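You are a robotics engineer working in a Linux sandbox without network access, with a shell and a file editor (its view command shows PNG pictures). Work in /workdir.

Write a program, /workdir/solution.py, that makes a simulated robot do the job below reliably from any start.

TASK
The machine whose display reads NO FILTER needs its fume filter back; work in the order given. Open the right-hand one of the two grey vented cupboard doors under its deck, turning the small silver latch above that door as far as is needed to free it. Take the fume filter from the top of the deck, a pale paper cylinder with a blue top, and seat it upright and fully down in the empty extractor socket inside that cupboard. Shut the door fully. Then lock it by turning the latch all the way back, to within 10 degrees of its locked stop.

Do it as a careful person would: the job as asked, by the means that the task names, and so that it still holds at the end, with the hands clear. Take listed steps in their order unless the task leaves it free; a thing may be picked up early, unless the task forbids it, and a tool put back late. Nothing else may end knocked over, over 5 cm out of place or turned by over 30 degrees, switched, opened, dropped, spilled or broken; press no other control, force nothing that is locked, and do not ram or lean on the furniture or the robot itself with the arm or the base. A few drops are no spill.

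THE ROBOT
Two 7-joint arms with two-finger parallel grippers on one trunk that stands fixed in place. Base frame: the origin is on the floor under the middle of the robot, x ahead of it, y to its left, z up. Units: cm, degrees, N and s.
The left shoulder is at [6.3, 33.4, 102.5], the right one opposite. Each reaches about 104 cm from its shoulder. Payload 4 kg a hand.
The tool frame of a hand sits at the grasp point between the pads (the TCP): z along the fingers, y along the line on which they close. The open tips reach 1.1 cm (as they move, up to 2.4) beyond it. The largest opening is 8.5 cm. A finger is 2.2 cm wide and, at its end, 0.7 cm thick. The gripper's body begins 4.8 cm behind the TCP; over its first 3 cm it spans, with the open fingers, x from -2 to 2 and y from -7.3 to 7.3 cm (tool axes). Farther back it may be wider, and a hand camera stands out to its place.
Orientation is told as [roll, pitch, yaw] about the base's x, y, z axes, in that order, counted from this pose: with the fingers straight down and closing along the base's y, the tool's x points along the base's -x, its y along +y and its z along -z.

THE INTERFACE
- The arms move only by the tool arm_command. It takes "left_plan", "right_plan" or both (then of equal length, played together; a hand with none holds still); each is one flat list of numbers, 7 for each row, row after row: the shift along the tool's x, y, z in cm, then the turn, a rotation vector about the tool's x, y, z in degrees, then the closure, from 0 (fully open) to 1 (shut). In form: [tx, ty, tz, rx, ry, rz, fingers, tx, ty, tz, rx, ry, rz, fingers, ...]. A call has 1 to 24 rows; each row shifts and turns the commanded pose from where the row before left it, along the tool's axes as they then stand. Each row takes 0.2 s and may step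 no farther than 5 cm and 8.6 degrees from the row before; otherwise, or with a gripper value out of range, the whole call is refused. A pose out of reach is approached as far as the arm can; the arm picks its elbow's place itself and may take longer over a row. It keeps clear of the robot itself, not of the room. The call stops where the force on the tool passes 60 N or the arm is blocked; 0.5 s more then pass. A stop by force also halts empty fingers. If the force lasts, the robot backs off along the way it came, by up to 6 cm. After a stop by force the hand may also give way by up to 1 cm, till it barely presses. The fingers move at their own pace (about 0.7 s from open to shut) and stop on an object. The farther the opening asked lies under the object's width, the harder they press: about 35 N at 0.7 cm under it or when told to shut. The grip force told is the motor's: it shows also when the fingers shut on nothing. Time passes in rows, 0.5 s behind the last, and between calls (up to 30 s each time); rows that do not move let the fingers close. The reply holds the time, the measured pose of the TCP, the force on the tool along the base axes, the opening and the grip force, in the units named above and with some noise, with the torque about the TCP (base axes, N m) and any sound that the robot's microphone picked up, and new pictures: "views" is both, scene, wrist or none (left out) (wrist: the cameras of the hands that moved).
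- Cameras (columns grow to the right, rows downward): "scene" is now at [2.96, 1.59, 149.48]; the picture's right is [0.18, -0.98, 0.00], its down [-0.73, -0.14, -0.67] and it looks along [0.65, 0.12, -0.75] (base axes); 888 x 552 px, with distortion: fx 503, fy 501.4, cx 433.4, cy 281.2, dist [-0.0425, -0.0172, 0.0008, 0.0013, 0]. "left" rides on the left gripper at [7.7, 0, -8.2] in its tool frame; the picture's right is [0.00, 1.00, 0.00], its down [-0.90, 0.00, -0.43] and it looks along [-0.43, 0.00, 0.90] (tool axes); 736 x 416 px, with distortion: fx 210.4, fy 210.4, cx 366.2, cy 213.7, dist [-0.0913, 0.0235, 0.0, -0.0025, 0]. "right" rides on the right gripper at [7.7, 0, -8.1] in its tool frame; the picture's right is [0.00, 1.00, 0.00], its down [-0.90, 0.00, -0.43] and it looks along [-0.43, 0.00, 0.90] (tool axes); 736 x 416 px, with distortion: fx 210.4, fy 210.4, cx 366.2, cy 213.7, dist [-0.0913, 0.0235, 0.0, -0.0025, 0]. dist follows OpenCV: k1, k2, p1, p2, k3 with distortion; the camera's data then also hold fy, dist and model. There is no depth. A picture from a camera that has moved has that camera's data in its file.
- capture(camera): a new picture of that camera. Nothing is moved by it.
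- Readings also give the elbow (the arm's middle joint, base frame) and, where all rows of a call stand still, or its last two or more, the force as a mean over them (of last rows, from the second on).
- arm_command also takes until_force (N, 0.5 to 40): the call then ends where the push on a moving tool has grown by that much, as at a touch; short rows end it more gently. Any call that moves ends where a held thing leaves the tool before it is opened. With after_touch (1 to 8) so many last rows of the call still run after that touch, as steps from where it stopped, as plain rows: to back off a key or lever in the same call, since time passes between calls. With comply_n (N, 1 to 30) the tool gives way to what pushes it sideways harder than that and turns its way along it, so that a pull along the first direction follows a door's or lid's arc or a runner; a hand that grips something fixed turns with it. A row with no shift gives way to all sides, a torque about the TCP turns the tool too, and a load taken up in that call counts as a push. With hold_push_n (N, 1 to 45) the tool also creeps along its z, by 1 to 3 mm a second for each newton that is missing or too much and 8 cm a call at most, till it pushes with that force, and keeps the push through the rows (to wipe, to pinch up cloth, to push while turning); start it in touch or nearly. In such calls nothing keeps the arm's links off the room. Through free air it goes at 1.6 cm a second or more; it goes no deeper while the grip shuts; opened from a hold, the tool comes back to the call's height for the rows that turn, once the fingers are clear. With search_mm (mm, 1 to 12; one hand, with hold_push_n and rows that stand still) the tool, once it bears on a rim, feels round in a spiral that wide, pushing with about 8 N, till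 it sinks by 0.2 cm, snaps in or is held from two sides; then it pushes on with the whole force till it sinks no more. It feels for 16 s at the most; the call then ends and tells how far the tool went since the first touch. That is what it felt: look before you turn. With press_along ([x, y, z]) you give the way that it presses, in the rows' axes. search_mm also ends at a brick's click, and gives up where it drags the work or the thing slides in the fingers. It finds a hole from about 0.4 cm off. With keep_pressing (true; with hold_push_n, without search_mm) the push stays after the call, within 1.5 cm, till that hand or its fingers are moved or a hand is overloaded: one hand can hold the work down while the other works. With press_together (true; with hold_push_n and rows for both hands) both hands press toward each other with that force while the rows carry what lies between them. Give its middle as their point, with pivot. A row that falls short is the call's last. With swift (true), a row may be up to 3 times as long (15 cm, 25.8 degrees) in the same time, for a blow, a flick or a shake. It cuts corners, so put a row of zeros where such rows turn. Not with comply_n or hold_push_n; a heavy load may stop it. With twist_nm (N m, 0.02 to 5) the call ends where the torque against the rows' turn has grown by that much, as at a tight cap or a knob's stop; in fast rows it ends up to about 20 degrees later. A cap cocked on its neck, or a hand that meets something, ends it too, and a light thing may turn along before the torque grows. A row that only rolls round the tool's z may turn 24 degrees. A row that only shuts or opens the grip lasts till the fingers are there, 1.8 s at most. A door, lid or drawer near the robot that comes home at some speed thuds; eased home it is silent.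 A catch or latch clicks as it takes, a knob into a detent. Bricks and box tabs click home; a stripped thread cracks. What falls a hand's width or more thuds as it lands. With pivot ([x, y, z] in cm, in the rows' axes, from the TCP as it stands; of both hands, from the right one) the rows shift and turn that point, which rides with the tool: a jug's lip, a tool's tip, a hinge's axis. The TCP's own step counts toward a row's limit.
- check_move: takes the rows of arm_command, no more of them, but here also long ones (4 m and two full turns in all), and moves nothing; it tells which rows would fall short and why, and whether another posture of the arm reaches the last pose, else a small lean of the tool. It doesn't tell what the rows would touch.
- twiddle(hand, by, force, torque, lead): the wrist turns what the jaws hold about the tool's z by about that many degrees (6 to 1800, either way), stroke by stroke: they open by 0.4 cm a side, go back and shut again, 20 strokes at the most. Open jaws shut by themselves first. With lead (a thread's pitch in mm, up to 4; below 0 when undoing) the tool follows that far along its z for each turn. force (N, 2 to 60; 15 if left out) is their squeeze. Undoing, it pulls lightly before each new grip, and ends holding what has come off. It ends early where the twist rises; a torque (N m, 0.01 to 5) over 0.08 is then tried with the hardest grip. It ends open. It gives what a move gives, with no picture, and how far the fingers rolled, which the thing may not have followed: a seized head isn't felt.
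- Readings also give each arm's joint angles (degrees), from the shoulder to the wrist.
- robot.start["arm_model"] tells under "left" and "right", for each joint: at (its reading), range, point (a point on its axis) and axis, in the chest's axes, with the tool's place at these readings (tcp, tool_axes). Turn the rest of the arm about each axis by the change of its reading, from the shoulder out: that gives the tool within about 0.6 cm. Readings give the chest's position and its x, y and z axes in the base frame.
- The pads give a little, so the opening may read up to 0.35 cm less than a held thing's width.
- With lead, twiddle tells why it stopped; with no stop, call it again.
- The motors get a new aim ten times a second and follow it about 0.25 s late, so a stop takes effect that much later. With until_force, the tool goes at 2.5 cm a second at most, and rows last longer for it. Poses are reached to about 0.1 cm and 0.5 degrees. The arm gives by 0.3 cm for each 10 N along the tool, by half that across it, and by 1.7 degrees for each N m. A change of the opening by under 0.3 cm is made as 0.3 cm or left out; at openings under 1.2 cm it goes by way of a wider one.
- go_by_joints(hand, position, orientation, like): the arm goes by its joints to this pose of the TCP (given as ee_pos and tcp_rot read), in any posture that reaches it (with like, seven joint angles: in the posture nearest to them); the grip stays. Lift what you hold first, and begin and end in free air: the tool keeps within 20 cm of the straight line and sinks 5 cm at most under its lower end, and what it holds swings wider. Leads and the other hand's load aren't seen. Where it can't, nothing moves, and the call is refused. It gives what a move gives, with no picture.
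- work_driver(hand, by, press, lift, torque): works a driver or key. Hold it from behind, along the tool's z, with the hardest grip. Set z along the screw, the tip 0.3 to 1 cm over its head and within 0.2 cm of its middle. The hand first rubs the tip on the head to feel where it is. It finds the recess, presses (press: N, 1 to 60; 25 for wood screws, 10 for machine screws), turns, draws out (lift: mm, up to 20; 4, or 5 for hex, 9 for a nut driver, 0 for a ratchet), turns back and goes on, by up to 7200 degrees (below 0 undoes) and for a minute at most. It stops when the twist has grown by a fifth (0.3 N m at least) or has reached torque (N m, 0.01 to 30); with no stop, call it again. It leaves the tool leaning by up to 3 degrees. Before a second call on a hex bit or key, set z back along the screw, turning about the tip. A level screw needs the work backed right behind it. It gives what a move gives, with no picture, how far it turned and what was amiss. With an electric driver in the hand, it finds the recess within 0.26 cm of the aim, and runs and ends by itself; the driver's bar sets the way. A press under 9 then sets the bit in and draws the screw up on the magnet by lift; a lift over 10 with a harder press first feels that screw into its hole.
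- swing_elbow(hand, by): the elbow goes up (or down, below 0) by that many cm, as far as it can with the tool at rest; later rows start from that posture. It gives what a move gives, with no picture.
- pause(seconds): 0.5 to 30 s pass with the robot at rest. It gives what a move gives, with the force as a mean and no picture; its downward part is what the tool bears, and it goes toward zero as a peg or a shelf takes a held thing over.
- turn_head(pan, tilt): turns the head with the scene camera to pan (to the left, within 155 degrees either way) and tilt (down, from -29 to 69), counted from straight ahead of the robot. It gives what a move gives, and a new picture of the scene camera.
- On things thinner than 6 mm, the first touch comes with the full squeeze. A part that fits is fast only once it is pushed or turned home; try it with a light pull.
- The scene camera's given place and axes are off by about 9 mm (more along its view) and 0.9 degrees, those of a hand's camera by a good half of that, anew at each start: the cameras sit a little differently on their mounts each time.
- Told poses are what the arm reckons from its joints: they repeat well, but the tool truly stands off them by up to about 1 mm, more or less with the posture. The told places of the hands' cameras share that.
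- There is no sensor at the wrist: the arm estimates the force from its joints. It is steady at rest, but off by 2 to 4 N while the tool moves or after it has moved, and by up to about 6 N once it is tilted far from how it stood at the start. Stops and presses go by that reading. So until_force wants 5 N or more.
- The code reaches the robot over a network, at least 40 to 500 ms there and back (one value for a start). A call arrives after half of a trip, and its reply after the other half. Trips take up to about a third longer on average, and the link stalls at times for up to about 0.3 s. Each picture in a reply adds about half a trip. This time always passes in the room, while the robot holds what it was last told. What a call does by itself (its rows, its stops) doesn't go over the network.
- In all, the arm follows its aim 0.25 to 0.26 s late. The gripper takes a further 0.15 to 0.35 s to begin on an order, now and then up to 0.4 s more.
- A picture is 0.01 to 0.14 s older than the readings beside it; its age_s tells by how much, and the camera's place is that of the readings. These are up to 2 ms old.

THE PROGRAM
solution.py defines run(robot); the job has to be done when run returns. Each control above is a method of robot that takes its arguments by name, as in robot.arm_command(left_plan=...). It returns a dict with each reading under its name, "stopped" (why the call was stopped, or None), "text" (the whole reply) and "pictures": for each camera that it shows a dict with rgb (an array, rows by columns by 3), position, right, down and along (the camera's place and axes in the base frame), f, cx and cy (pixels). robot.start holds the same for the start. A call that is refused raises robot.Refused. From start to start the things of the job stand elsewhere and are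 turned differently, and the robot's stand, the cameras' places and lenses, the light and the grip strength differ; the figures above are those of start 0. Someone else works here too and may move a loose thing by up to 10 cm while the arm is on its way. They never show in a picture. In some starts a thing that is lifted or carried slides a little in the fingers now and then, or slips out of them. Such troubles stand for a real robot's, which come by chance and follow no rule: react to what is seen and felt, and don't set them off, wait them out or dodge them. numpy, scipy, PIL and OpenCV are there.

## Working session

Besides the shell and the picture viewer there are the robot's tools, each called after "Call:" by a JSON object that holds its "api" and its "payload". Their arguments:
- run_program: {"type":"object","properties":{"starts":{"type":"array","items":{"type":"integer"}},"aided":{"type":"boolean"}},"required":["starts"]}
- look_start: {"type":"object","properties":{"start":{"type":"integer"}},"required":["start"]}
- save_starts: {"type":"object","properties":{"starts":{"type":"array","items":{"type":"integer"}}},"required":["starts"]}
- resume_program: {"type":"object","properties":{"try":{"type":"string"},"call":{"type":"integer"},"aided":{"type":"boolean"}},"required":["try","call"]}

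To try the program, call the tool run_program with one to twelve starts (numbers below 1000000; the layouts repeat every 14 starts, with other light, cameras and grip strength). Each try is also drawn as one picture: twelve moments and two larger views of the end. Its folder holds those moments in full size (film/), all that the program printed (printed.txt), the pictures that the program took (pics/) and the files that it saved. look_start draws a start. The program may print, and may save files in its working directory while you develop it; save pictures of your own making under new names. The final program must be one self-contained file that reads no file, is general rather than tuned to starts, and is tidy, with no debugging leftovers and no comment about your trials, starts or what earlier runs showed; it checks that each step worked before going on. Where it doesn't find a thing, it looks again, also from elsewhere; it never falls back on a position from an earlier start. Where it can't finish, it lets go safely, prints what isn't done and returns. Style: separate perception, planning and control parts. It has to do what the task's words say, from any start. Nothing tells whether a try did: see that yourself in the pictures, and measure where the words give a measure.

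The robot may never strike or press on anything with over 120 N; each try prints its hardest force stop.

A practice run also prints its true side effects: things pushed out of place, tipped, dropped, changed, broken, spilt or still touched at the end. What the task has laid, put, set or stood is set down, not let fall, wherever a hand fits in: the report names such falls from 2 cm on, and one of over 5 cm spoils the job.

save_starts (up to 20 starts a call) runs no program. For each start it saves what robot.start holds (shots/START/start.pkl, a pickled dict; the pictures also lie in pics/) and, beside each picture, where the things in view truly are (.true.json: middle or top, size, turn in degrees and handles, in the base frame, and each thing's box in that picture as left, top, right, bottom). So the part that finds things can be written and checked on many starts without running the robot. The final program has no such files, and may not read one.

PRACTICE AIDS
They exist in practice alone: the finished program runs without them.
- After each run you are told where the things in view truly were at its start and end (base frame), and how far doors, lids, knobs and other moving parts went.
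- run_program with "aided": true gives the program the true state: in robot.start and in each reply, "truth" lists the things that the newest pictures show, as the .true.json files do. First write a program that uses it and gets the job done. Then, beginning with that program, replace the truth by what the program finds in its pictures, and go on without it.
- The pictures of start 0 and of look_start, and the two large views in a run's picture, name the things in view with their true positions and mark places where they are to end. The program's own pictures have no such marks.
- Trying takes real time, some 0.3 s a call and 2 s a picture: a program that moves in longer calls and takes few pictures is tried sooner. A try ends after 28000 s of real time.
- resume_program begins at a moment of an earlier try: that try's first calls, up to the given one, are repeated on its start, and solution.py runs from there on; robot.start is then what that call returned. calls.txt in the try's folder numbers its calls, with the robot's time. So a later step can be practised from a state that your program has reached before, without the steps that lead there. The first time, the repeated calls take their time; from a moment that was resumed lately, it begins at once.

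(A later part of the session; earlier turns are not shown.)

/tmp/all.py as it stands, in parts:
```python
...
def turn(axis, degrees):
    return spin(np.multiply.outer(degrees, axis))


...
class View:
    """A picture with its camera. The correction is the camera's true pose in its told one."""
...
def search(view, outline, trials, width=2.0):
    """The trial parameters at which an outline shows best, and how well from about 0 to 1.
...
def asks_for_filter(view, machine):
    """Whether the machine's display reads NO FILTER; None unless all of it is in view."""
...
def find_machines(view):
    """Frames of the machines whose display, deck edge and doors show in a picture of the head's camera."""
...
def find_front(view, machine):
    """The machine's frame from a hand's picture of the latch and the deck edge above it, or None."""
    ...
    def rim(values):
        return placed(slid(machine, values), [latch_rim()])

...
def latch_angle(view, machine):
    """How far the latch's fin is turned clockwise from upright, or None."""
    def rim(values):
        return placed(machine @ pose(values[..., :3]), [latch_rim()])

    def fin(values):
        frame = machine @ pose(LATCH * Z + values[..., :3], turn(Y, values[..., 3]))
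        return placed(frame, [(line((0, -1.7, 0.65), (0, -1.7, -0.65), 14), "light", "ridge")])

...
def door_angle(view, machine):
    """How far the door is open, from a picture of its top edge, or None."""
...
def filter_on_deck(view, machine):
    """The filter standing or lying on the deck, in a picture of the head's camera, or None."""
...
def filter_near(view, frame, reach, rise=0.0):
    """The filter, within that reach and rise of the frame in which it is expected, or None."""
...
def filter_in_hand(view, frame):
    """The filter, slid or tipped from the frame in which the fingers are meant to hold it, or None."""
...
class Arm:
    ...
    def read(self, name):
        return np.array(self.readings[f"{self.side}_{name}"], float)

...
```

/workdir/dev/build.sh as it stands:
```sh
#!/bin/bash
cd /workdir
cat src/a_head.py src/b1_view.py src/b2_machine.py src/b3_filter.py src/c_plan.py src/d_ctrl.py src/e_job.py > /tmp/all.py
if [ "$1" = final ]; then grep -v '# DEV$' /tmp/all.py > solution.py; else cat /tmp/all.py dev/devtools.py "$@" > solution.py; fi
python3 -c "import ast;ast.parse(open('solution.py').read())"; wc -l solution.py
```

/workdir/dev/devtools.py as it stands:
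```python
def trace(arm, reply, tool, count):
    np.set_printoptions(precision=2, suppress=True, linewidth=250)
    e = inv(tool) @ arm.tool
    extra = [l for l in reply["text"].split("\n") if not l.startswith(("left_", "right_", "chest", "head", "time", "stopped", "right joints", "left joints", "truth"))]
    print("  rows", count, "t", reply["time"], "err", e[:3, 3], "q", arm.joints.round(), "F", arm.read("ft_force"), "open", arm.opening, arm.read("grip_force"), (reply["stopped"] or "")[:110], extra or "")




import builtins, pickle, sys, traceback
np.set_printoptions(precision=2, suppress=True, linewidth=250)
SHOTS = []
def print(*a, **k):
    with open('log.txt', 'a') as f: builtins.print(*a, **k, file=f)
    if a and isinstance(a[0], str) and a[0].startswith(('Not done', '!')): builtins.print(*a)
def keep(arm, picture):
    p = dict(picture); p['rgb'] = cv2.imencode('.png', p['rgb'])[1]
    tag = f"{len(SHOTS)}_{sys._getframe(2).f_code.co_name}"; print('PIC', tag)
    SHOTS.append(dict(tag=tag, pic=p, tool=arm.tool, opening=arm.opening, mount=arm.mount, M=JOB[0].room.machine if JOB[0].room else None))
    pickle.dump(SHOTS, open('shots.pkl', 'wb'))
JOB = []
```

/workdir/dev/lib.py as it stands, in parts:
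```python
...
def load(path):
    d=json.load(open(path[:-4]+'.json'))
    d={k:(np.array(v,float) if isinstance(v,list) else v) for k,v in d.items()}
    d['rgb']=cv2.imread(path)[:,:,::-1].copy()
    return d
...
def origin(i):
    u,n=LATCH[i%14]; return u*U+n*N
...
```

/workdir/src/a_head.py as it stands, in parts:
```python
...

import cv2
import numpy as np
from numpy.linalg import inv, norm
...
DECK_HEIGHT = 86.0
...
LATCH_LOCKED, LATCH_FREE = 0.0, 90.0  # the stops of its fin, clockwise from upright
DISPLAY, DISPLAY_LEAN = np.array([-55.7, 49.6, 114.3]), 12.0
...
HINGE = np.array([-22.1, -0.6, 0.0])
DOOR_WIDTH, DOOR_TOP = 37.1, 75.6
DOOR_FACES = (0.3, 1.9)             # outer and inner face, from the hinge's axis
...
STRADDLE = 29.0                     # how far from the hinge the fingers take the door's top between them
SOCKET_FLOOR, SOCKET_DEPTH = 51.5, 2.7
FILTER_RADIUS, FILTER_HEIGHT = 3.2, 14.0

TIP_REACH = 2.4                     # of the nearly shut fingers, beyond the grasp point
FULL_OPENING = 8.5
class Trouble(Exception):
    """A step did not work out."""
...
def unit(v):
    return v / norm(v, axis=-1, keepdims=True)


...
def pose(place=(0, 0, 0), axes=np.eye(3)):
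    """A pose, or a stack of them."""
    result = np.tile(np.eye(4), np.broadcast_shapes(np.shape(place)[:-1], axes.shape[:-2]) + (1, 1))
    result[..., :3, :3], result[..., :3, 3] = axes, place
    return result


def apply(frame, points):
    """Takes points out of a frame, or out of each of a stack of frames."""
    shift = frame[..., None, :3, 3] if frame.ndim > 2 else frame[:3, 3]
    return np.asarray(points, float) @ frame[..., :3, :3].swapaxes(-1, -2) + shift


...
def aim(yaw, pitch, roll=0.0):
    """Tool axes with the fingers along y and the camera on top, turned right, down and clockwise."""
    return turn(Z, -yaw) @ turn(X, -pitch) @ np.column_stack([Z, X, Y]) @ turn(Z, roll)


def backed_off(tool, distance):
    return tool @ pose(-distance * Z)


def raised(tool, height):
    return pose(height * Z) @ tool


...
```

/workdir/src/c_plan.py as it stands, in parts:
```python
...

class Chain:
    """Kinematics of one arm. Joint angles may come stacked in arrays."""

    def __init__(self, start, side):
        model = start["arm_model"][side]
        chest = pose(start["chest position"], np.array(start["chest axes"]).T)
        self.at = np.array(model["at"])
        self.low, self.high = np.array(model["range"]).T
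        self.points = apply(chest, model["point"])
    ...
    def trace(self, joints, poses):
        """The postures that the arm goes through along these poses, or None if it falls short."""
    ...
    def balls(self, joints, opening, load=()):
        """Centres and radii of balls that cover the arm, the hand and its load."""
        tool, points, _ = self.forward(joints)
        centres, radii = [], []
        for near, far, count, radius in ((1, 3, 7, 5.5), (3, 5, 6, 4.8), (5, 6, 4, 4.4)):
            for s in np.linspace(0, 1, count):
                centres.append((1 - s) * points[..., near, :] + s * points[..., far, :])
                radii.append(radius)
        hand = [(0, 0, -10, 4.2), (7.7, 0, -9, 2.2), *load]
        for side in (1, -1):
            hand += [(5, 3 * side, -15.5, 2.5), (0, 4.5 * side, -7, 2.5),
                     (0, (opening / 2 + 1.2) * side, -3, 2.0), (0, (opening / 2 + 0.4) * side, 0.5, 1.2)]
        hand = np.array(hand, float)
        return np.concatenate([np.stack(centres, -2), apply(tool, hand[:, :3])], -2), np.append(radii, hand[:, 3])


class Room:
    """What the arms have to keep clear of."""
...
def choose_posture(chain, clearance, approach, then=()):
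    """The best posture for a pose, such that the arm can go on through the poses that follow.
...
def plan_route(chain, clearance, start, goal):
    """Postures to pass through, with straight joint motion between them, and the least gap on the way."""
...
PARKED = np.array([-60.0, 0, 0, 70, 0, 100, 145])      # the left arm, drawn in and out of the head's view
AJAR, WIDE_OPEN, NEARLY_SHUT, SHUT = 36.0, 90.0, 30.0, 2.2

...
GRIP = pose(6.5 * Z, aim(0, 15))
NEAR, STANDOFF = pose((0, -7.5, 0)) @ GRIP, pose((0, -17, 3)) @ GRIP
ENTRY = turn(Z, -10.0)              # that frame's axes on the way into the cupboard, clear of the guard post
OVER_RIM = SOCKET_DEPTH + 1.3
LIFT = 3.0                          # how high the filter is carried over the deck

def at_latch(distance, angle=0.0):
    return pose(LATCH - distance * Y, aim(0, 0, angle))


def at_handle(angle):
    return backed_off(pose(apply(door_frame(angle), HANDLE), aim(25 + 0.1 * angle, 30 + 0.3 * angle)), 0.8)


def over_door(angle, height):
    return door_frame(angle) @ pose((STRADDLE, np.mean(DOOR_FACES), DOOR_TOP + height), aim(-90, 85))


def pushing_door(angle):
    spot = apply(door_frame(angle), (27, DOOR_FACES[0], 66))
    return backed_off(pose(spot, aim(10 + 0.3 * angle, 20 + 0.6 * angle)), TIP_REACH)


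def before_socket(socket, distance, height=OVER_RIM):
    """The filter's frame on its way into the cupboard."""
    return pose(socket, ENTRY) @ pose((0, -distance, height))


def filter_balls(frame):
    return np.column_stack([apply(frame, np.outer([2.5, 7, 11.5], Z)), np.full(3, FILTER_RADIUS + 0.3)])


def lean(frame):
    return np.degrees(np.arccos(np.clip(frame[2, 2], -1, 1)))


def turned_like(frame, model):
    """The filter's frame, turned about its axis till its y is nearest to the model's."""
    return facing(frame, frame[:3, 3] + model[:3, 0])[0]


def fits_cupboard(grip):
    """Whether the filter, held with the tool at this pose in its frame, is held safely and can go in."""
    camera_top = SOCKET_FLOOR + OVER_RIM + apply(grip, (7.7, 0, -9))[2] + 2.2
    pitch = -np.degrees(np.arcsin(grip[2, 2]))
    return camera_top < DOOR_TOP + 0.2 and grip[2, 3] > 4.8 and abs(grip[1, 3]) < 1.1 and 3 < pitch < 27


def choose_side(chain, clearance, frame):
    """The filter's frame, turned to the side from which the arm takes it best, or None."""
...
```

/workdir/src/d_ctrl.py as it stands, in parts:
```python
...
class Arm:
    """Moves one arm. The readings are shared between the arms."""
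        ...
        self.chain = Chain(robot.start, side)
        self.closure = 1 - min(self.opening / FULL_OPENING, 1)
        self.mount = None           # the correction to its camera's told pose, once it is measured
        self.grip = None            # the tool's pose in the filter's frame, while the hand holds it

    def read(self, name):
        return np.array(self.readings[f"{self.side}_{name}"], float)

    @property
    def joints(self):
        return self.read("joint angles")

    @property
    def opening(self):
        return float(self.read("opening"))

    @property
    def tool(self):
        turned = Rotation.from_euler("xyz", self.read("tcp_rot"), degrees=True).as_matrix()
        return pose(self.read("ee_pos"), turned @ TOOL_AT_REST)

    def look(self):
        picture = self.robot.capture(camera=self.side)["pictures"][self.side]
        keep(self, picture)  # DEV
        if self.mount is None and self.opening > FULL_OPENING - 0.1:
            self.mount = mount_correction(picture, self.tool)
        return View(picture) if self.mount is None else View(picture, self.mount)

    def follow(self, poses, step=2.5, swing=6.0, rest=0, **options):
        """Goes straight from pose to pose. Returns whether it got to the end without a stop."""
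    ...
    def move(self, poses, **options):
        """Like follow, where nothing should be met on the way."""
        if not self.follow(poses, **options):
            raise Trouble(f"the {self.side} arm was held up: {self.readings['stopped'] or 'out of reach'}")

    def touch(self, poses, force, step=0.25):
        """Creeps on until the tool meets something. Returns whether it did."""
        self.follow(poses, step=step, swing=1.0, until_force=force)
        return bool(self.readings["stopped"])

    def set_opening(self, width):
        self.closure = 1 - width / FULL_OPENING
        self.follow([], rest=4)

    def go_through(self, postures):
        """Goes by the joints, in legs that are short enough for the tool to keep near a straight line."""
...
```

```bash
cd /workdir; cat > /tmp/a.py <<'EOF'
import glob,re,pickle,numpy as np,sys
sys.path.insert(0,'dev')
from lib import origin
for d in sorted(glob.glob('runs/01[12]_*')):
    L=open(d+'/log.txt').read()
    lt=re.findall(r'latch touch (\S+)',L); pt=re.findall(r'pushed to (\S+)',L)
    S=pickle.load(open(d+'/shots.pkl','rb'))
    n=int(d.split('start')[1])
    M=S[6]['M']
    o=origin(n%14)
    o=np.array(o,float)
    e=np.linalg.inv(M)@np.append(np.append(o[:2],0),1)
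    yaw=np.degrees(np.arctan2(M[1,0],M[0,0]))
    clicks=L.count('click')
    if pt: print(d,'touch %.2f'%float(lt[0]),'pushed %.2f'%float(pt[0]),'true origin in est',e[:2].round(2),'yaw err %.2f'%(yaw+45),'clicks',clicks, S[6]['mount'][:3,3].round(2))
EOF
python3 /tmp/a.py; grep -h "heard" runs/01[12]_*/log.txt | grep -o "\['heard.*" | sort | uniq -c
```

```text
runs/011_start0 touch 2.25 pushed 0.44 true origin in est [-0.03  0.08] yaw err -0.25 clicks 1 [0.22 0.09 0.27]
runs/011_start1 touch 2.51 pushed 1.02 true origin in est [ 0.32 -0.22] yaw err 0.48 clicks 1 [ 0.08 -0.1   0.52]
runs/011_start10 touch 2.47 pushed 1.01 true origin in est [ 0.03 -0.14] yaw err 0.10 clicks 1 [-0.09  0.32  0.59]
runs/011_start11 touch 2.65 pushed 1.30 true origin in est [ 0.01 -0.33] yaw err -0.10 clicks 1 [-0.25  0.43  0.12]
runs/011_start12 touch 2.62 pushed 1.20 true origin in est [ 0.03 -0.26] yaw err -0.15 clicks 1 [ 0.2   0.48 -0.05]
runs/011_start13 touch 2.34 pushed 0.58 true origin in est [0.08 0.09] yaw err -0.06 clicks 1 [-0.16 -0.07 -0.22]
runs/011_start2 touch 2.66 pushed 1.32 true origin in est [ 0.08 -0.33] yaw err -0.07 clicks 1 [0.59 0.47 0.11]
runs/011_start5 touch 2.39 pushed 0.73 true origin in est [0.08 0.02] yaw err 0.53 clicks 1 [ 0.11 -0.31 -0.54]
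runs/011_start6 touch 2.44 pushed 0.73 true origin in est [ 0.19 -0.16] yaw err -0.65 clicks 1 [-0.07  0.18 -0.7 ]
runs/011_start7 touch 2.35 pushed 0.68 true origin in est [0.04 0.03] yaw err -0.48 clicks 1 [-0.43  0.48  0.36]
runs/011_start9 touch 2.53 pushed 0.69 true origin in est [ 0.01 -0.05] yaw err -0.12 clicks 1 [ 0.21 -0.05 -0.91]
runs/012_start14 touch 2.67 pushed 1.03 true origin in est [-0.02 -0.19] yaw err -0.05 clicks 1 [-0.37 -0.63 -0.52]
runs/012_start15 touch 2.53 pushed 1.07 true origin in est [ 0.03 -0.18] yaw err 0.19 clicks 1 [-0.24  0.04 -0.29]
runs/012_start16 touch 2.57 pushed 1.05 true origin in est [ 0.01 -0.15] yaw err 0.57 clicks 1 [-0.04  0.55  0.71]
runs/012_start17 touch 2.29 pushed 0.59 true origin in est [0.03 0.05] yaw err 0.90 clicks 1 [-0.35 -0.15  0.89]
runs/012_start18 touch 2.64 pushed 1.28 true origin in est [-0.02 -0.24] yaw err 0.44 clicks 1 [ 0.12 -0.11 -0.78]
runs/012_start19 touch 2.84 pushed 1.71 true origin in est [-0.12 -0.45] yaw err 0.48 clicks 1 [-0.23  0.26  0.14]
runs/012_start20 touch 1.97 pushed -0.22 true origin in est [0.15 0.56] yaw err 1.15 clicks 1 [ 0.32  0.13 -0.65]
runs/012_start21 touch 2.68 pushed 1.40 true origin in est [ 0.05 -0.3 ] yaw err 0.86 clicks 1 [-0.15  0.06 -0.67]
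runs/012_start22 touch 2.66 pushed 1.61 true origin in est [ 0.   -0.38] yaw err 0.88 clicks 1 [ 0.47  0.79 -0.19]
runs/012_start23 touch 2.27 pushed 0.31 true origin in est [-0.04  0.22] yaw err 0.02 clicks 1 [ 0.13 -0.04  1.08]
runs/012_start24 touch 2.71 pushed 1.05 true origin in est [ 0.01 -0.25] yaw err -0.66 clicks 1 [ 0.24 -0.5   0.07]
runs/012_start3 touch 2.60 pushed 0.79 true origin in est [ 0.13 -0.08] yaw err -0.12 clicks 1 [-0.06  0.38 -0.04]
     23 ['heard: click']
```

```bash
cd /workdir; cat > /tmp/a.py <<'EOF'
import glob,re,numpy as np
R={}
for d in sorted(glob.glob('runs/01[012]_*')):
    L=open(d+'/log.txt').read()
    n=int(d.split('start')[1])
    f=re.search(r'foot \[(.*?)\]',L).group(1)
    takes=[l.split(']')[0].split('[')[1] for l in re.findall(r'PIC \d+_take\n(.*)',L)[:2]]
    R.setdefault(n%14,[]).append((n,f,[t.split()[:2] for t in takes]))
for k in sorted(R): print(k,R[k])
EOF
python3 /tmp/a.py
```

```text
0 [(0, '13.4   3.75 88.87', [['2.86', '-0.6'], ['-0.09', '-0.02']]), (14, '13.58  3.54 89.05', [['2.81', '0.44'], ['-0.09', '-0.04']])]
1 [(1, '-9.72 23.87 88.96', [['-0.42', '0.37'], ['0.01', '-0.09']]), (15, '-9.73 23.97 88.93', [['-0.44', '-0.78'], ['0.16', '0.06']])]
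2 [(2, '-30.98  15.52  89.13', [['2.25', '1.72'], ['0.', '-0.11']]), (16, '-30.73  15.92  88.96', [['-1.01', '-1.45'], ['-0.11', '-0.12']])]
3 [(3, '-9.73 11.14 89.01', [['1.08', '0.06'], ['-0.03', '0.05']]), (17, '-9.59 11.57 88.89', [['-0.44', '-0.12'], ['0.03', '0.02']]), (3, '-9.74 11.22 89.09', [['1.02', '-0.02'], ['-0.03', '0.07']])]
4 [(4, '-10.05   3.49  88.97', [['-0.04', '-0.64'], ['-0.05', '-0.07']]), (18, '-10.03   3.3   88.99', [['0.55', '0.71'], ['-0.01', '0.01']])]
5 [(5, '-35.09   2.83  89.01', [['0.41', '-0.6'], ['-0.05', '-0.05']]), (19, '-35.2    2.53  89.15', [['0.96', '-0.32'], ['-0.02', '-0.13']])]
6 [(6, ' 3.68 13.45 88.99', [['2.62', '0.5'], ['-0.14', '-0.22']]), (20, ' 4.17 13.85 88.73', [['-0.94', '-0.53'], ['-0.16', '-0.05']])]
7 [(7, '-2.79  6.01 88.92', [['1.53', '1.16'], ['0.05', '-0.02']]), (21, '-2.54  5.7  89.11', [['0.36', '-0.13'], ['-0.05', '0.03']])]
8 [(22, '-3.67 20.15 88.98', [['0.54', '0.44'], ['0.27', '0.14']])]
9 [(9, ' 4.86 16.44 88.94', [['-0.82', '-0.55'], ['-0.12', '-0.05']]), (23, ' 4.86 16.67 88.95', [['-0.44', '0.1'], ['-0.15', '-0.06']])]
10 [(10, '-3.43 19.07 88.96', [['0.48', '1.38'], ['0.06', '0.01']]), (24, '-3.64 18.9  86.75', [['1.81', '0.38'], ['0.04', '-0.01']])]
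11 [(11, '-29.99  19.69  89.01', [['-1.91', '-1.45'], ['-0.08', '-0.1']])]
12 [(12, '-34.3   17.59  88.98', [['0.01', '0.55'], ['-0.07', '-0.1']])]
13 [(13, '-12.28  18.    88.93', [['-1.85', '0.47'], ['0.09', '0.03']])]
```

```bash
cd /workdir; cp -r src src_v2; cat > src/e_job.py <<'EOF'



class Job:
    """The steps of the job. Each looks at how things stand, so it can be tried again after withdraw."""

    def __init__(self, robot):
        self.robot = robot
        readings = dict(robot.start)
        self.left, self.right = Arm(robot, "left", readings), Arm(robot, "right", readings)
        self.resting = {self.left: PARKED, self.right: self.right.joints}
        self.room = None
        self.socket = None          # the middle of its floor, in the machine frame
        self.filter_inside = False  # whether the filter was last seen in the cupboard
        JOB.append(self)  # DEV

    def attempt(self, step, times):
        """Tries a step till it works, withdrawing after each failure. Returns None, or what last went wrong."""
        for count in range(times):
            try:
                if count:
                    self.withdraw()
                print("STEP", step.__name__)  # DEV
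                step()
                return None
            except (Trouble, self.robot.Refused) as trouble:
                reason = str(trouble)
                print("! trouble:", reason[:150], self.right.readings["time"])  # DEV
        with suppress(Trouble, self.robot.Refused):
            self.withdraw()
        return reason

    def withdraw(self):
        """Lets go, with the filter set down first, and takes the hand into free air."""
        if self.room is None:
            return
        arm = self.right if self.is_resting(self.left) else self.left
        if arm.grip is not None and arm.is_loaded:
            self.set_down(arm)
        elif arm.grip is not None:
            self.let_go(arm, 9)
        elif not self.in_cupboard(arm) and self.clearance(arm)(arm.joints) < 6:
            arm.set_opening(min(arm.opening + 3, FULL_OPENING))
            arm.follow([backed_off(arm.tool, 8)], step=1.5)
        if self.in_cupboard(arm):
            self.back_out(arm)
        self.rest(self.left)

    # ---- Getting about ----

    def at(self, local):
        return self.room.machine @ local

    def local(self, frame):
        return inv(self.room.machine) @ frame

    def clearance(self, arm, standing=None, loaded=True):
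        """The least gap round the arm as a function of its joints, with the filter standing there or held."""
        other = self.left if arm is self.right else self.right
        balls = [np.column_stack(other.chain.balls(other.joints, FULL_OPENING))]
        balls += [] if standing is None else [filter_balls(standing)]
        load = filter_balls(inv(arm.grip)) if loaded and arm.grip is not None else ()
        return lambda joints: self.room.clearance(*arm.chain.balls(joints, arm.opening, load), np.vstack(balls))

    def travel_to(self, arm, posture, standing=None):
        route, gap = plan_route(arm.chain, self.clearance(arm, standing), arm.joints, posture)
        print("travel", len(route), round(gap, 1))  # DEV
        if gap < 0.3:
            raise Trouble(f"the {arm.side} arm has no free way")
        arm.go_through(route)

    def travel(self, arm, goal, then=(), standing=None):
        """Goes to a pose, in a posture from which the arm can go on through the poses that follow."""
        choice = choose_posture(arm.chain, self.clearance(arm, standing), goal, then)
        if choice is None:
            raise Trouble(f"the {arm.side} arm can't get where it has to")
        self.travel_to(arm, choice[1], standing)

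    def carry(self, arm, poses, then=()):
        """Takes the filter straight from pose to pose if the way is free, else round to the last of them."""
        track = arm.chain.trace(arm.joints, poses)
        if track is not None and arm.chain.trace(track[-1], then) is not None:
            gaps = self.clearance(arm)(track)
            if gaps.min() > min(1, gaps[0] - 0.3):
                return arm.move(poses, rest=1)
        print("! carry by joints")  # DEV
        self.travel(arm, poses[-1], then)

    def is_resting(self, arm):
        return np.abs(arm.joints - self.resting[arm]).max() < 15

    def rest(self, arm):
        """Takes an empty hand up from the deck and out of the way."""
        if not self.is_resting(arm):
            height = arm.tool[2, 3] - DECK_HEIGHT
            if 0 < height < FILTER_HEIGHT + 6:
                arm.move([raised(arm.tool, FILTER_HEIGHT + 6 - height)])
            self.room.filter_anywhere = True
            self.travel_to(arm, self.resting[arm])

    def in_cupboard(self, arm):
        _, y, z = self.local(arm.tool)[:3, 3]
        return self.room.door_angle > NEARLY_SHUT * 2 and y > -9 and z < DOOR_TOP

    def back_out(self, arm):
        depth = self.local(arm.tool)[1, 3] + 12
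        arm.move([self.at(pose(-depth * ENTRY @ Y)) @ self.local(arm.tool)], step=1.5)

    def turn_head(self, pan, tilt):
        picture = self.robot.turn_head(pan=float(pan), tilt=float(tilt))["pictures"]["scene"]
        keep(self.right, picture)  # DEV
        return View(picture)

    def look_toward(self, place):
        x, y, z = apply(self.room.machine, place) - self.robot.start["pictures"]["scene"]["position"]
        return self.turn_head(np.degrees(np.arctan2(y, x)), np.degrees(np.arctan2(-z, np.hypot(x, y))))

    # ---- The machine and its latch ----

    def find_machine(self):
        if not self.is_resting(self.left):
            self.left.go_through([PARKED])
        for tilt in (45, 33):
            for pan in (25, -10, 60, -45, 95, -80):
                view = self.turn_head(pan, tilt)
                for machine in find_machines(view):
                    if asks_for_filter(view, machine):
                        self.room = Room(machine)
                        return
        raise Trouble("no display in sight reads NO FILTER")

    def find_latch(self):
        arm = self.right
        arm.set_opening(FULL_OPENING)
        for look in (pose((0, -13, 83), aim(0, 10)), pose((-4, -15, 86), aim(10, 20)), at_latch(10)):
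            self.travel(arm, self.at(look))
            machine = find_front(arm.look(), self.room.machine)
            if machine is not None and arm.mount is not None:
                self.room.machine = machine
                return
        raise Trouble("the latch doesn't show")

    def look_at_latch(self):
        """The machine's frame as it shows from close by, and the latch's angle."""
        arm = self.right
        arm.closure = 0.0
        for look in (at_latch(6), raised(at_latch(5.5), -2.5), raised(at_latch(7), 2)):
            arm.move([self.at(look)], rest=2)
            view = arm.look()
            machine = find_front(view, self.room.machine)
            angle = None if machine is None else latch_angle(view, machine)
            if angle is not None:
                return machine, angle
        raise Trouble("the latch's fin doesn't show")

    def grip_latch(self, angle):
        """Feels for the latch's face, which fixes how far off the machine stands, and pinches the fin."""
        arm = self.right
        arm.closure = 0.7
        arm.move([self.at(at_latch(LATCH_TOUCH + 1.6, angle))], rest=1)
        if not arm.touch([self.at(at_latch(LATCH_TOUCH - 1.2, angle))], 6):
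            raise Trouble("the fingers didn't meet the latch")
        offset = self.local(arm.tool)[1, 3] - at_latch(LATCH_TOUCH)[1, 3]
        print("latch offset", offset)  # DEV
        self.room.machine = self.at(pose(offset * Y))
        arm.move([self.at(at_latch(LATCH_GRIP, angle))], rest=1)
        arm.set_opening(0)

    def turn_latch(self, goal, tolerance):
        arm = self.right
        self.travel(arm, self.at(at_latch(10)), [self.at(at_latch(2, angle)) for angle in (-5, 95)])
        self.room.machine, angle = self.look_at_latch()
        if abs(angle - goal) > tolerance:
            self.grip_latch(angle)
            arm.follow([self.at(at_latch(LATCH_GRIP, goal))], swing=3.0, twist_nm=0.45)
            arm.set_opening(2.5)
            arm.move([backed_off(arm.tool, 3)])
            _, angle = self.look_at_latch()
        arm.move([self.at(at_latch(12))])
        if abs(angle - goal) > tolerance:
            raise Trouble(f"the latch stands at {angle:.0f} degrees")

    def unlock(self):
        self.turn_latch(LATCH_FREE - 3, 10)

    def lock(self):
        self.turn_latch(LATCH_LOCKED - 2, 7)

    # ---- The door ----

    def pull_door(self):
        arm, first = self.right, self.room.door_angle
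        arm.set_opening(4.5)
        handle = self.at(at_handle(first))
        self.travel(arm, backed_off(handle, 8), [handle, self.at(at_handle(AJAR))])
        arm.move([handle], step=1.0, until_force=10)
        arm.set_opening(0)
        if not 0.7 < arm.opening < 1.8:
            raise Trouble("the fingers missed the door's handle")
        angles = np.append(first + np.arange(0.5, 4, 1), np.arange(first + 5, AJAR + 1, 2))
        arm.follow([self.at(at_handle(angle)) for angle in angles], comply_n=12)
        if arm.opening > 0.7:
            angles = np.arange(0, 60, 0.5)
            apart = [norm(self.at(at_handle(angle))[:3, 3] - arm.tool[:3, 3]) for angle in angles]
            self.room.door_angle = angles[np.argmin(apart)]
        arm.set_opening(4.5)
        arm.move([backed_off(arm.tool, 5)])
        if self.room.door_angle < AJAR - 8:
            raise Trouble("the door didn't come open")

    def look_at_door(self):
        for height in (7, 12, 4):
            self.right.move([self.at(over_door(self.room.door_angle, height))], rest=1)
            angle = door_angle(self.right.look(), self.room.machine)
            if angle is not None:
                self.room.door_angle = angle
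                return angle
        raise Trouble("the door's top edge doesn't show")

    def swing_door(self, goal):
        """Leads the door by its top edge, loosely between the fingers."""
        arm, first = self.right, self.room.door_angle
        arm.set_opening(6)
        way = [self.at(over_door(angle, -0.6)) for angle in np.linspace(first, goal, 4)]
        self.travel(arm, self.at(over_door(first, 7)), way)
        first = self.look_at_door()
        arm.move([self.at(over_door(first, 3))])
        arm.move([self.at(over_door(first, -0.6))], step=1.0, until_force=10)
        arm.set_opening(2.8)
        arm.follow([self.at(over_door(angle, -0.6)) for angle in np.linspace(first, goal, 21)[1:]])
        x, y, _ = self.local(arm.tool)[:3, 3] - HINGE
        self.room.door_angle = np.degrees(np.arctan2(-y, x) + np.mean(DOOR_FACES) / STRADDLE)
        arm.set_opening(6)
        if abs(self.look_at_door() - goal) > 6:
            raise Trouble(f"the door stands at {self.room.door_angle:.0f} degrees")

    def open_door(self):
        if self.room.door_angle < AJAR - 8:
            self.pull_door()
        self.swing_door(WIDE_OPEN)

    def pushed_to(self):
        """The door's angle if the fingertips are against it."""
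        x, y, _ = apply(self.local(self.right.tool), TIP_REACH * Z) - HINGE
        return np.degrees(np.arctan2(DOOR_FACES[0] - y, x))

    def shut_door(self):
        arm = self.right
        if self.room.door_angle > NEARLY_SHUT + 6:
            self.swing_door(NEARLY_SHUT)
        first = self.room.door_angle + 12
        arm.set_opening(0)
        self.travel(arm, self.at(pushing_door(first)), [self.at(pushing_door(angle)) for angle in (first / 2, 0)])
        arm.follow([self.at(pushing_door(angle)) for angle in np.arange(first, 5, -2)], step=1.0, until_force=12)
        for force in (10, 16):
            way = [self.at(pushing_door(angle)) for angle in np.arange(self.pushed_to(), -3, -1)]
            if arm.touch(way, force) and self.pushed_to() < SHUT:
                break
        self.room.door_angle = max(self.pushed_to(), 0.0)
        print("pushed to", self.pushed_to())  # DEV
        arm.move([backed_off(arm.tool, 7)])
        if self.room.door_angle > SHUT:
            raise Trouble(f"the door stopped {self.room.door_angle:.0f} degrees short")

    # ---- Taking the filter and setting it down ----

    def find_filter(self):
        """Looks over the deck, if need be with the right arm out of the way."""
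        for count, place in enumerate(((-15, 15, 90), (-5, 15, 90), (-45, 15, 90))):
            if count:
                self.rest(self.right)
            frame = filter_on_deck(self.look_toward(place), self.room.machine)
            if frame is not None:
                self.room.filter_anywhere = False
                return frame
        raise Trouble("the filter isn't on the deck")

    def take(self, arm, frame):
        """Closes in on the filter from its standoff, looking on the way, and grips it."""
        for stage, reach in ((NEAR, 11), (GRIP, 5)):
            seen = filter_near(arm.look(), frame, reach)
            if seen is None or norm(seen[:3, 3] - frame[:3, 3]) > reach / 2:
                raise Trouble("the filter isn't where it was")
            frame = turned_like(seen, frame)
            distance = -(inv(frame) @ arm.tool)[1, 3]
            arm.move([frame @ pose(-distance * Y) @ GRIP, frame @ stage], step=1.5, rest=2)
        self.close_on(arm, frame)

    def close_on(self, arm, frame):
        seen = filter_in_hand(arm.look(), frame)
        if seen is None or norm((inv(seen) @ arm.tool)[:2, 3]) > 0.8:
            raise Trouble("the filter isn't between the fingers")
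        arm.set_opening(0)
        if abs(arm.opening - 2 * FILTER_RADIUS) > 0.8:
            raise Trouble("the fingers didn't close on the filter")
        arm.grip = inv(seen) @ arm.tool

    def fetch(self, arm, frame):
        arm.set_opening(FULL_OPENING)
        self.travel(arm, frame @ STANDOFF, [frame @ GRIP], standing=frame)
        self.take(arm, frame)
        arm.move([raised(arm.tool, LIFT if lean(frame) < 45 else FILTER_HEIGHT - LIFT)], step=1.0, rest=1)

    def check_grip(self, arm):
        """Sees how the filter now sits in the fingers, and returns its frame."""
        seen = filter_in_hand(arm.look(), arm.tool @ inv(GRIP)) if arm.is_loaded else None
        if seen is None:
            raise Trouble("the filter has slipped")
        arm.grip = inv(seen) @ arm.tool
        print("grip", arm.grip[:3, 3], "pitch", -np.degrees(np.arcsin(arm.grip[2, 2])).round(1), "foot", self.local(seen)[:3, 3], "lean", lean(seen).round(1))  # DEV
        return seen

    def let_go(self, arm, distance):
        """Opens the fingers and draws them back: level in the cupboard, rising elsewhere."""
        arm.grip = None
        arm.set_opening(FULL_OPENING)
        way = -arm.tool[:3, 2]
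        way[2] = 0.0 if self.in_cupboard(arm) else max(way[2], 0.25)
        arm.move([pose(distance * unit(way)) @ arm.tool], step=1.0, rest=2)

    def set_down(self, arm):
        """Stands the filter on the deck, right there if it is over it, or leaves it in the socket."""
        with suppress(Trouble):
            self.check_grip(arm)
        held = self.local(arm.held)
        x, y, z = held[:3, 3]
        if self.in_cupboard(arm):
            if sunk(held, self.socket):
                return self.let_go(arm, 9)
            rise = min(SOCKET_FLOOR + OVER_RIM - z, headroom(arm.tool))
            arm.move([raised(arm.tool, max(rise, 0))], step=0.5)
            self.back_out(arm)
        self.filter_inside = False
        if y > 2 and z > DECK_HEIGHT - 1 and lean(held) < 10:
            self.stand_at(arm, self.at(turned_like(pose((x, max(y, 3.5), DECK_HEIGHT)), held)))
        else:
            self.stand_on_free_deck(arm)

    def stand_on_free_deck(self, arm):
        x, y, z = self.local(arm.held)[:3, 3]
        spot = self.at(pose((*np.clip((x, y), *FREE_DECK), DECK_HEIGHT)))
        frame = choose_side(arm.chain, self.clearance(arm, loaded=False), spot)
        if frame is None:
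            raise Trouble("the filter can't be put on the deck")
        way = [raised(arm.tool, max(DECK_HEIGHT + LIFT - z, 0)), raised(frame, LIFT) @ arm.grip]
        self.carry(arm, way, [frame @ arm.grip])
        with suppress(Trouble):
            self.check_grip(arm)
        self.stand_at(arm, frame)

    def stand_at(self, arm, frame):
        arm.move([raised(frame, 0.8) @ arm.grip], step=0.5, until_force=8)
        if not arm.touch([raised(frame, -1.5) @ arm.grip], 7):
            raise Trouble("the filter didn't come down on the deck")
        self.let_go(arm, 14)

    def stand_within_reach(self, frame):
        """Stands up a filter that lies, or brings nearer one that the right hand can't take."""
        self.rest(self.right)
        self.room.filter_anywhere = False
        for arm in (self.right, self.left):
            side = choose_side(arm.chain, self.clearance(arm), frame)
            if side is not None:
                self.fetch(arm, side)
                self.check_grip(arm)
                self.stand_on_free_deck(arm)
                return self.rest(self.left)
        raise Trouble("neither hand can take the filter")

    def pick_up(self):
        """Lifts the filter off the deck, upright in the right hand."""
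        arm = self.right
        for _ in range(2):
            frame = self.find_filter()
            side = choose_side(arm.chain, self.clearance(arm), frame) if lean(frame) < 45 else None
            if side is not None:
                return self.fetch(arm, side)
            self.stand_within_reach(frame)
        raise Trouble("the filter is out of the right hand's reach")

    # ---- Seating the filter ----

    def holding(self, distance, height=OVER_RIM):
        """The right tool's pose with the filter, as it is held, that far before and over the socket."""
        return self.at(before_socket(self.socket, distance, height)) @ self.right.grip

    def check_fit(self):
        if not fits_cupboard(self.right.grip):
            raise Trouble("the filter has slid too far in the fingers")

    def find_socket(self):
        arm = self.right
        mouth = before_socket(EXTRACTOR, MOUTH, 3) @ GRIP
        arm.set_opening(FULL_OPENING)
        self.travel(arm, self.at(mouth), [self.at(before_socket(EXTRACTOR, 0, 0)) @ GRIP])
        for shift in ((0, 0, 0), (0, 6, 1), (-4, 5, 0)):
            arm.move([self.at(pose(shift) @ mouth)], rest=1)
            seen = find_socket(arm.look(), apply(self.room.machine, EXTRACTOR), 11)
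            if seen is not None:
                arm.move([self.at(before_socket(apply(inv(self.room.machine), seen), 9, 2)) @ GRIP], step=1.5, rest=2)
                seen = find_socket(arm.look(), seen, 2)
                arm.move([self.at(mouth)])
            if seen is not None:
                self.socket = apply(inv(self.room.machine), seen)
                print("socket at", self.socket)  # DEV
                return
        raise Trouble("the empty socket doesn't show")

    def carry_to_socket(self):
        """Takes the lifted filter over the deck's edge, down to the cupboard and in, watching the grip."""
        arm = self.right
        held = self.local(self.check_grip(arm))
        self.check_fit()
        edge, high = off_the_deck(held, self.socket)
        self.carry(arm, [self.at(edge) @ arm.grip])
        self.check_grip(arm)
        self.check_fit()
        self.carry(arm, [self.at(high) @ arm.grip, self.holding(MOUTH)], [self.holding(0, 0)])
        self.filter_inside = True
        for here, ahead, options in ((MOUTH, 9, {}), (9, 0, {"until_force": 10})):
            self.check_grip(arm)
            self.check_fit()
            arm.move([self.holding(here), self.holding(ahead)], step=1.5, rest=1, **options)

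    def lower_into_socket(self):
        arm = self.right
        held = self.local(self.check_grip(arm))
        for search_mm in (0, 0, 6, 10):
            if not sunk(held, self.socket):
                self.check_fit()
                over_rim = raised(arm.tool, SOCKET_FLOOR + OVER_RIM - held[2, 3])
                arm.move([over_rim, self.holding(0)], step=0.5, rest=1)
            arm.touch([self.holding(0, -1.2)], 8)
            if search_mm:
                arm.follow([], rest=4, hold_push_n=12, search_mm=search_mm, press_along=(-arm.tool[2, :3]).tolist())
            held = self.local(self.check_grip(arm))
            if seated(held, self.socket):
                return self.let_go(arm, 9)
            print("! on the rim")  # DEV
        raise Trouble("the filter doesn't go down into the socket")

    def look_inside(self):
        """The filter's frame if it shows in or near the socket, and whether it is seated by that and the display."""
        arm = self.right
        for distance, height in ((16, 2), (21, 4)):
            arm.move([self.at(before_socket(self.socket, distance, height)) @ GRIP], rest=2)
            seen = filter_near(arm.look(), self.at(before_socket(self.socket, 0, 0)), 6, 3.3)
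            if seen is not None:
                break
        arm.move([self.at(before_socket(self.socket, MOUTH, 3)) @ GRIP])
        asks = asks_for_filter(self.look_toward(DISPLAY - 15 * Z), self.room.machine)
        print("inside", None if seen is None else (self.local(seen)[:3, 3] - self.socket, lean(seen)), "asks", asks)  # DEV
        if seen is None:
            return None, asks is not None and not asks
        return seen, seated(self.local(seen), self.socket) and not asks

    def take_in_cupboard(self, frame):
        if frame is None or lean(frame) > 25:
            self.filter_inside = False
            raise Trouble("the filter has fallen")
        frame = turned_like(frame, self.at(pose(axes=ENTRY)))
        self.right.move([frame @ NEAR, frame @ GRIP], step=1.0, rest=2, until_force=10)
        self.close_on(self.right, frame)

    def seat_filter(self):
        if self.socket is None:
            self.find_socket()
        if self.filter_inside:
            frame, done = self.look_inside()
            if done:
                return
            self.take_in_cupboard(frame)
        else:
            self.pick_up()
            self.carry_to_socket()
        self.lower_into_socket()
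        if not self.look_inside()[1]:
            raise Trouble("the filter isn't seated")


def run(robot):
    job = Job(robot)
    steps = [("find the machine", job.find_machine, 1), ("find the latch", job.find_latch, 2),
             ("unlock the door", job.unlock, 3), ("open the door", job.open_door, 3),
             ("seat the filter", job.seat_filter, 10), ("shut the door", job.shut_door, 3),
             ("lock the door", job.lock, 3)]
    for index, (_, step, times) in enumerate(steps):
        reason = job.attempt(step, times)
        if reason is not None:
            print(f"Not done: {', '.join(name for name, _, _ in steps[index:])} ({reason}).")
            return
EOF
python3 - <<'EOF'
def edit(p,pairs):
    s=open(p).read()
    for a,b in pairs:
        assert s.count(a)==1,(p,s.count(a),a)
        s=s.replace(a,b)
    open(p,'w').write(s)
edit('src/a_head.py',[('import cv2\n','from contextlib import suppress\n\nimport cv2\n'),
('SOCKET_FLOOR, SOCKET_DEPTH = 51.5, 2.7\n','''SOCKET_FLOOR, SOCKET_DEPTH = 51.5, 2.7
EXTRACTOR = np.array([-1.5, 13.0, SOCKET_FLOOR])  # the socket is looked for round here
FREE_DECK = (-22.0, 7.0), (4.0, 14.0)  # corners of a patch that is clear of the fittings
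''')])
edit('src/d_ctrl.py',[('''    def look(self):
''','''    @property
    def is_loaded(self):
        """Whether the fingers press on something as wide as the filter."""
        return self.opening > FILTER_RADIUS and self.read("grip_force") > 5

    @property
    def held(self):
        """The frame of the filter, as it was last seen to sit in the fingers."""
        return self.tool @ inv(self.grip)

    def look(self):
''')])
edit('src/c_plan.py',[('AJAR, WIDE_OPEN, NEARLY_SHUT, SHUT = 36.0, 90.0, 30.0, 2.2','AJAR, WIDE_OPEN, NEARLY_SHUT, SHUT = 36.0, 90.0, 30.0, 1.8\nLATCH_TOUCH, LATCH_GRIP = 2.4, 3.05  # the tool\'s distance from the latch where the fingertips meet it, and to turn it'),
('OVER_RIM = SOCKET_DEPTH + 1.3\n','MOUTH = 25.0                        # how far before the socket that way begins\nOVER_RIM = SOCKET_DEPTH + 1.3\n'),
('''def filter_balls(frame):''','''def off_the_deck(held, socket):
    """The filter's frames at the deck's edge, half turned, and then high over the cupboard's mouth."""
    high = before_socket(socket, MOUTH, DECK_HEIGHT + LIFT - SOCKET_FLOOR)
    x, y, _ = held[:3, 3]
    edge = pose(((2 * x + high[0, 3]) / 3, min(y, FILTER_RADIUS), high[2, 3]))
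    return turned_like(edge, (held + high) / 2), high


def sunk(frame, socket):
    """Whether the filter's foot is inside the socket's rim."""
    x, y, z = frame[:3, 3] - socket
    return np.hypot(x, y) < 1 and z < SOCKET_DEPTH - 0.7


def seated(frame, socket):
    return sunk(frame, socket) and frame[2, 3] < SOCKET_FLOOR + 0.6 and lean(frame) < 6


def filter_balls(frame):'''),
('''def fits_cupboard(grip):
    """Whether the filter, held with the tool at this pose in its frame, is held safely and can go in."""
    camera_top = SOCKET_FLOOR + OVER_RIM + apply(grip, (7.7, 0, -9))[2] + 2.2
    pitch = -np.degrees(np.arcsin(grip[2, 2]))
    return camera_top < DOOR_TOP + 0.2 and grip[2, 3] > 4.8 and abs(grip[1, 3]) < 1.1 and 3 < pitch < 27
''','''def headroom(tool):
    """How far the hand's camera stays under the top of the cupboard's opening."""
    return DOOR_TOP - apply(tool, CAMERA_BALL[:3])[2] - CAMERA_BALL[3]


def fits_cupboard(grip):
    """Whether the filter, held with the tool at this pose in its frame, is held safely and can go in."""
    pitch = -np.degrees(np.arcsin(grip[2, 2]))
    held_safely = grip[2, 3] > 4.8 and abs(grip[1, 3]) < 1.1 and 3 < pitch < 27
    return held_safely and headroom(raised(grip, SOCKET_FLOOR + OVER_RIM)) > 0
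'''),
('hand = [(0, 0, -10, 4.2), (7.7, 0, -9, 2.2), *load]','hand = [(0, 0, -10, 4.2), CAMERA_BALL, *load]'),
('''class Chain:''','''CAMERA_BALL = (7.7, 0, -9, 2.2)     # covers a hand's camera, in the tool's frame


class Chain:''')])
EOF
sed -i '1d' src/e_job.py; head -5 src/e_job.py; dev/build.sh
```

```text
class Job:
    """The steps of the job. Each looks at how things stand, so it can be tried again after withdraw."""

1373 solution.py
```

```bash
cd /workdir; python3 - <<'EOF'
def edit(p,pairs):
    s=open(p).read()
    for a,b in pairs:
        assert s.count(a)==1,(p,s.count(a),a)
        s=s.replace(a,b)
    open(p,'w').write(s)
edit('src/e_job.py',[('''        if not arm.touch([raised(frame, -1.5) @ arm.grip], 7):
''','''        if not arm.touch([raised(frame, -1.5) @ arm.grip], 7) and self.check_grip(arm)[2, 3] > DECK_HEIGHT + 0.4:
''')])
EOF
cat > dev/exp.py <<'EOF'

# ---- induced faults (practice only) ----
COUNT = {}
def nth(name):
    COUNT[name] = COUNT.get(name, 0) + 1
    return COUNT[name]
def wrap(name, f):
    old = getattr(Job, name)
    def new(self, *a, **k): return f(self, lambda *b: old(self, *(b or a), **k), nth(name), *a)
    new.__name__ = name
    setattr(Job, name, new)

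def high_grip(up=3.0):
    def f(self, go, n, arm, frame):
        if n == 1: arm.move([raised(arm.tool, up)], step=0.5, rest=2); arm.set_opening(0); arm.grip = inv(frame) @ arm.tool
        else: go()
    wrap('close_on', f)
def fit_fails_at(k, skip=False):
    def f(self, go, n):
        if n == k: raise Trouble('induced')
        if n > k or not skip: go()
    wrap('check_fit', f)
def socket_off(d):
    def f(self, go, n): go(); self.socket = self.socket + d
    wrap('find_socket', f)
def perch(d):
    def f(self, go, n):
        if n > 1: return go()
        arm = self.right; self.check_grip(arm)
        arm.move([self.at(pose(d)) @ self.local(self.holding(0))], step=0.5, rest=1)
        arm.touch([raised(arm.tool, -2)], 6); self.let_go(arm, 9)
    wrap('lower_into_socket', f)
def scene_off(d):
    def f(self, go, n):
        fr = go()
        return self.at(pose(d)) @ self.local(fr) if n == 1 else fr
    wrap('find_filter', f)
def lay(spot, heading, tilt=35):
    """Stands it leaning, so that it topples toward that heading."""
    def f(self, go, n):
        if n > 1: return go()
        arm = self.right; held = self.local(self.check_grip(arm))
        up = turned_like(pose((*spot, DECK_HEIGHT)), held)
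        way = turn(Z, heading) @ Y
        tipped = pose(up[:3, 3] + 3.2 * way) @ pose(axes=turn(np.cross(Z, way), tilt)) @ pose(-3.2 * way - up[:3, 3]) @ up
        arm.move([self.at(raised(up, 3)) @ arm.grip, self.at(raised(tipped, 2)) @ arm.grip, self.at(raised(tipped, 0.2)) @ arm.grip], step=1.0, swing=3, rest=2)
        arm.grip = None; arm.set_opening(FULL_OPENING); self.robot.pause(seconds=2); self.let_go(arm, 9)
        raise Trouble('induced topple')
    wrap('carry_to_socket', f)
def no_right():
    old = choose_side
    def new(chain, clearance, frame):
        if chain is JOB[0].right.chain and nth('side') <= 2: return None
        return old(chain, clearance, frame)
    globals()['choose_side'] = new

import os
_run = run
def run(robot):
    p = robot.start['pictures']['scene']
    print('cwd', os.getcwd(), p['f'])
    EXP()
    _run(robot)
EOF
cat > /tmp/e1.py <<'EOF'
def EXP(): high_grip()
EOF
dev/build.sh dev/exp.py /tmp/e1.py; cat dev/build.sh | sed -n 4p
```

```text
1437 solution.py
if [ "$1" = final ]; then grep -v '# DEV$' /tmp/all.py > solution.py; else cat /tmp/all.py dev/devtools.py "$@" > solution.py; fi
```

Call:
{"api": "run_program", "payload": {"starts": [15]}}

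```text
start 15: the program ran to its end; ended at 293 s after 132 calls; force stops 0; side effects: none; picture: runs/013_start15/film.png
truly, at the start (base frame, cm): first filter cupboard door middle [74.0, 0.2, 43.7], turned to 0.0 degrees (shut 0.0, open 95.0); fume filter middle [85.7, 21.2, 93.0], turned -173.0 degrees; first filter cupboard latch middle [76.7, 0.2, 79.4], turned to 25.0 degrees (shut 0.0, open 90.0); first supply cupboard latch middle [52.6, 24.3, 79.1], turned to 0.0 degrees (shut 0.0, open 90.0)
truly, at the end (base frame, cm): first filter cupboard door middle [74.0, 0.2, 43.7], turned to -0.0 degrees (shut 0.0, open 95.0); fume filter middle [84.2, 7.9, 58.5], turned -171.0 degrees; first filter cupboard latch middle [77.7, -0.8, 79.1], turned to -0.0 degrees (shut 0.0, open 90.0); ceramic blank middle [71.9, -42.8, 90.5], turned -45.0 degrees; ceramic blank middle [72.4, -43.2, 90.4], turned -45.0 degrees; ceramic blank middle [72.8, -43.6, 90.4], turned -45.0 degrees; ceramic blank middle [73.2, -44.1, 90.4], turned -45.0 degrees; ceramic blank middle [73.6, -44.6, 90.5], turned -45.0 degrees; ceramic blank middle [74.1, -45.0, 90.5], turned -45.0 degrees; ceramic blank middle [74.5, -45.4, 90.5], turned -45.0 degrees; ceramic blank middle [75.0, -45.8, 90.4], turned -45.0 degrees; ceramic blank middle [75.3, -46.3, 90.5], turned -45.0 degrees; ceramic blank middle [75.8, -46.7, 90.4], turned -45.0 degrees; ceramic blank middle [76.3, -47.1, 90.5], turned -45.0 degrees; ceramic blank middle [76.6, -47.6, 90.4], turned -45.0 degrees; first supply cupboard latch middle [52.6, 24.3, 79.1], turned to 0.0 degrees (shut 0.0, open 90.0)
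truly, parts that move: first filter cupboard door turns from 0 (shut) to 95 (open) degrees: 0 at the start, 0 to 90.6 on the way, -0 at the end; first filter cupboard latch turns from 0 (shut) to 90 (open) degrees: 25 at the start, -0 to 90 on the way, -0 at the end; first supply cupboard latch turns from 0 (shut) to 90 (open) degrees: 0 at the start, 0 to 0 on the way, 0 at the end; first vacuum switch turns from 0 (shut) to 60 (open) degrees: 0 at the start, 0 to 0 on the way, 0 at the end; first pattern switch turns from 0 (shut) to 60 (open) degrees: 0 at the start, 0 to 0 on the way, 0 at the end; first cover switch turns from 0 (shut) to 60 (open) degrees: 0 at the start, 0 to 0 on the way, 0 at the end; first supply cupboard door turns from 0 (shut) to 95 (open) degrees: 0 at the start, 0 to 0 on the way, 0 at the end; first chuck fixture slides from 0 (shut) to 323 (open) mm: 0 at the start, 0 to 0 on the way, 0 at the end
! trouble: the filter has slid too far in the fingers 150.0
```

```bash
cd /workdir; grep -v "^  rows\|^  joints\|^   filter\|^PIC" runs/013_start15/log.txt
```

```text
cwd /workdir/runs/013_start15 445.6
STEP find_machine
[  0.    -1.56 -45.08] 1.0 0.9999905
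screen 8373 (48, 23, 190, 45)
STEP find_latch
travel 3 7.8
front [0.38 0.   0.41] 1.0 0.9751837
STEP unlock
travel 1 8.1
front [ 0.02 -0.14  0.15] 1.0 0.97901034
fin [ 0.08  0.   -0.   19.  ] 0.8257383
latch offset -0.31150350543512983
front [0.01 0.12 0.11] 1.0 0.91319245
fin [ 0.    0.    0.04 86.  ] 0.9824144
STEP open_door
travel 3 5.3
travel 3 2.9
door [35.6  0.3] 0.8309347
door [90.  -0.2] 0.5412639
STEP seat_filter
travel 3 4.0
socket [ 0.69  0.42 -0.  ] 0.8172542 0.875
socket [-0.3  -0.27  0.12] 0.9568048 0.9583333333333334
socket at [-1.32 13.38 51.62]
travel 3 4.3
grip [-0.02  0.03  9.56] pitch 15.4 foot [-9.65 24.12 89.03] lean 1.1
! trouble: the filter has slid too far in the fingers 150.0
grip [-0.03  0.04  9.61] pitch 15.4 foot [-9.63 24.11 88.98] lean 1.1
STEP seat_filter
travel 1 7.9
grip [-0.01 -0.12  6.68] pitch 15.3 foot [-9.69 24.16 89.01] lean 0.7
grip [-0.02 -0.16  6.67] pitch 15.2 foot [-8.25  3.24 89.06] lean 0.1
grip [-0.   -0.12  6.63] pitch 15.3 foot [ -5.55 -11.21  55.6 ] lean 0.2
grip [-0.02 -0.13  6.65] pitch 15.0 foot [-2.88  4.46 55.62] lean 0.2
grip [-0.03 -0.11  6.68] pitch 14.7 foot [-1.37 13.24 55.56] lean 0.5
grip [-0.05 -0.13  6.66] pitch 15.0 foot [-1.22 13.51 51.49] lean 0.6
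screen 7932 (45, 22, 188, 44)
inside (array([ 0.18,  0.87, -0.09]), np.float64(1.4248088126460958)) asks False
STEP shut_door
travel 3 4.6
door [91.7  0.4] 0.5527039
door [29.5  0.3] 0.88753235
travel 3 4.7
pushed to 0.7877025542388911
STEP lock
travel 1 6.4
front [-0.09  0.21 -0.1 ] 1.0 0.948632
fin [ 0.08  0.    0.04 90.  ] 0.9824929
latch offset -0.2210051513535478
front [0.06 0.25 0.09] 1.0 0.89838475
fin [ 0.04  0.   -0.   -1.  ] 0.88538593
```

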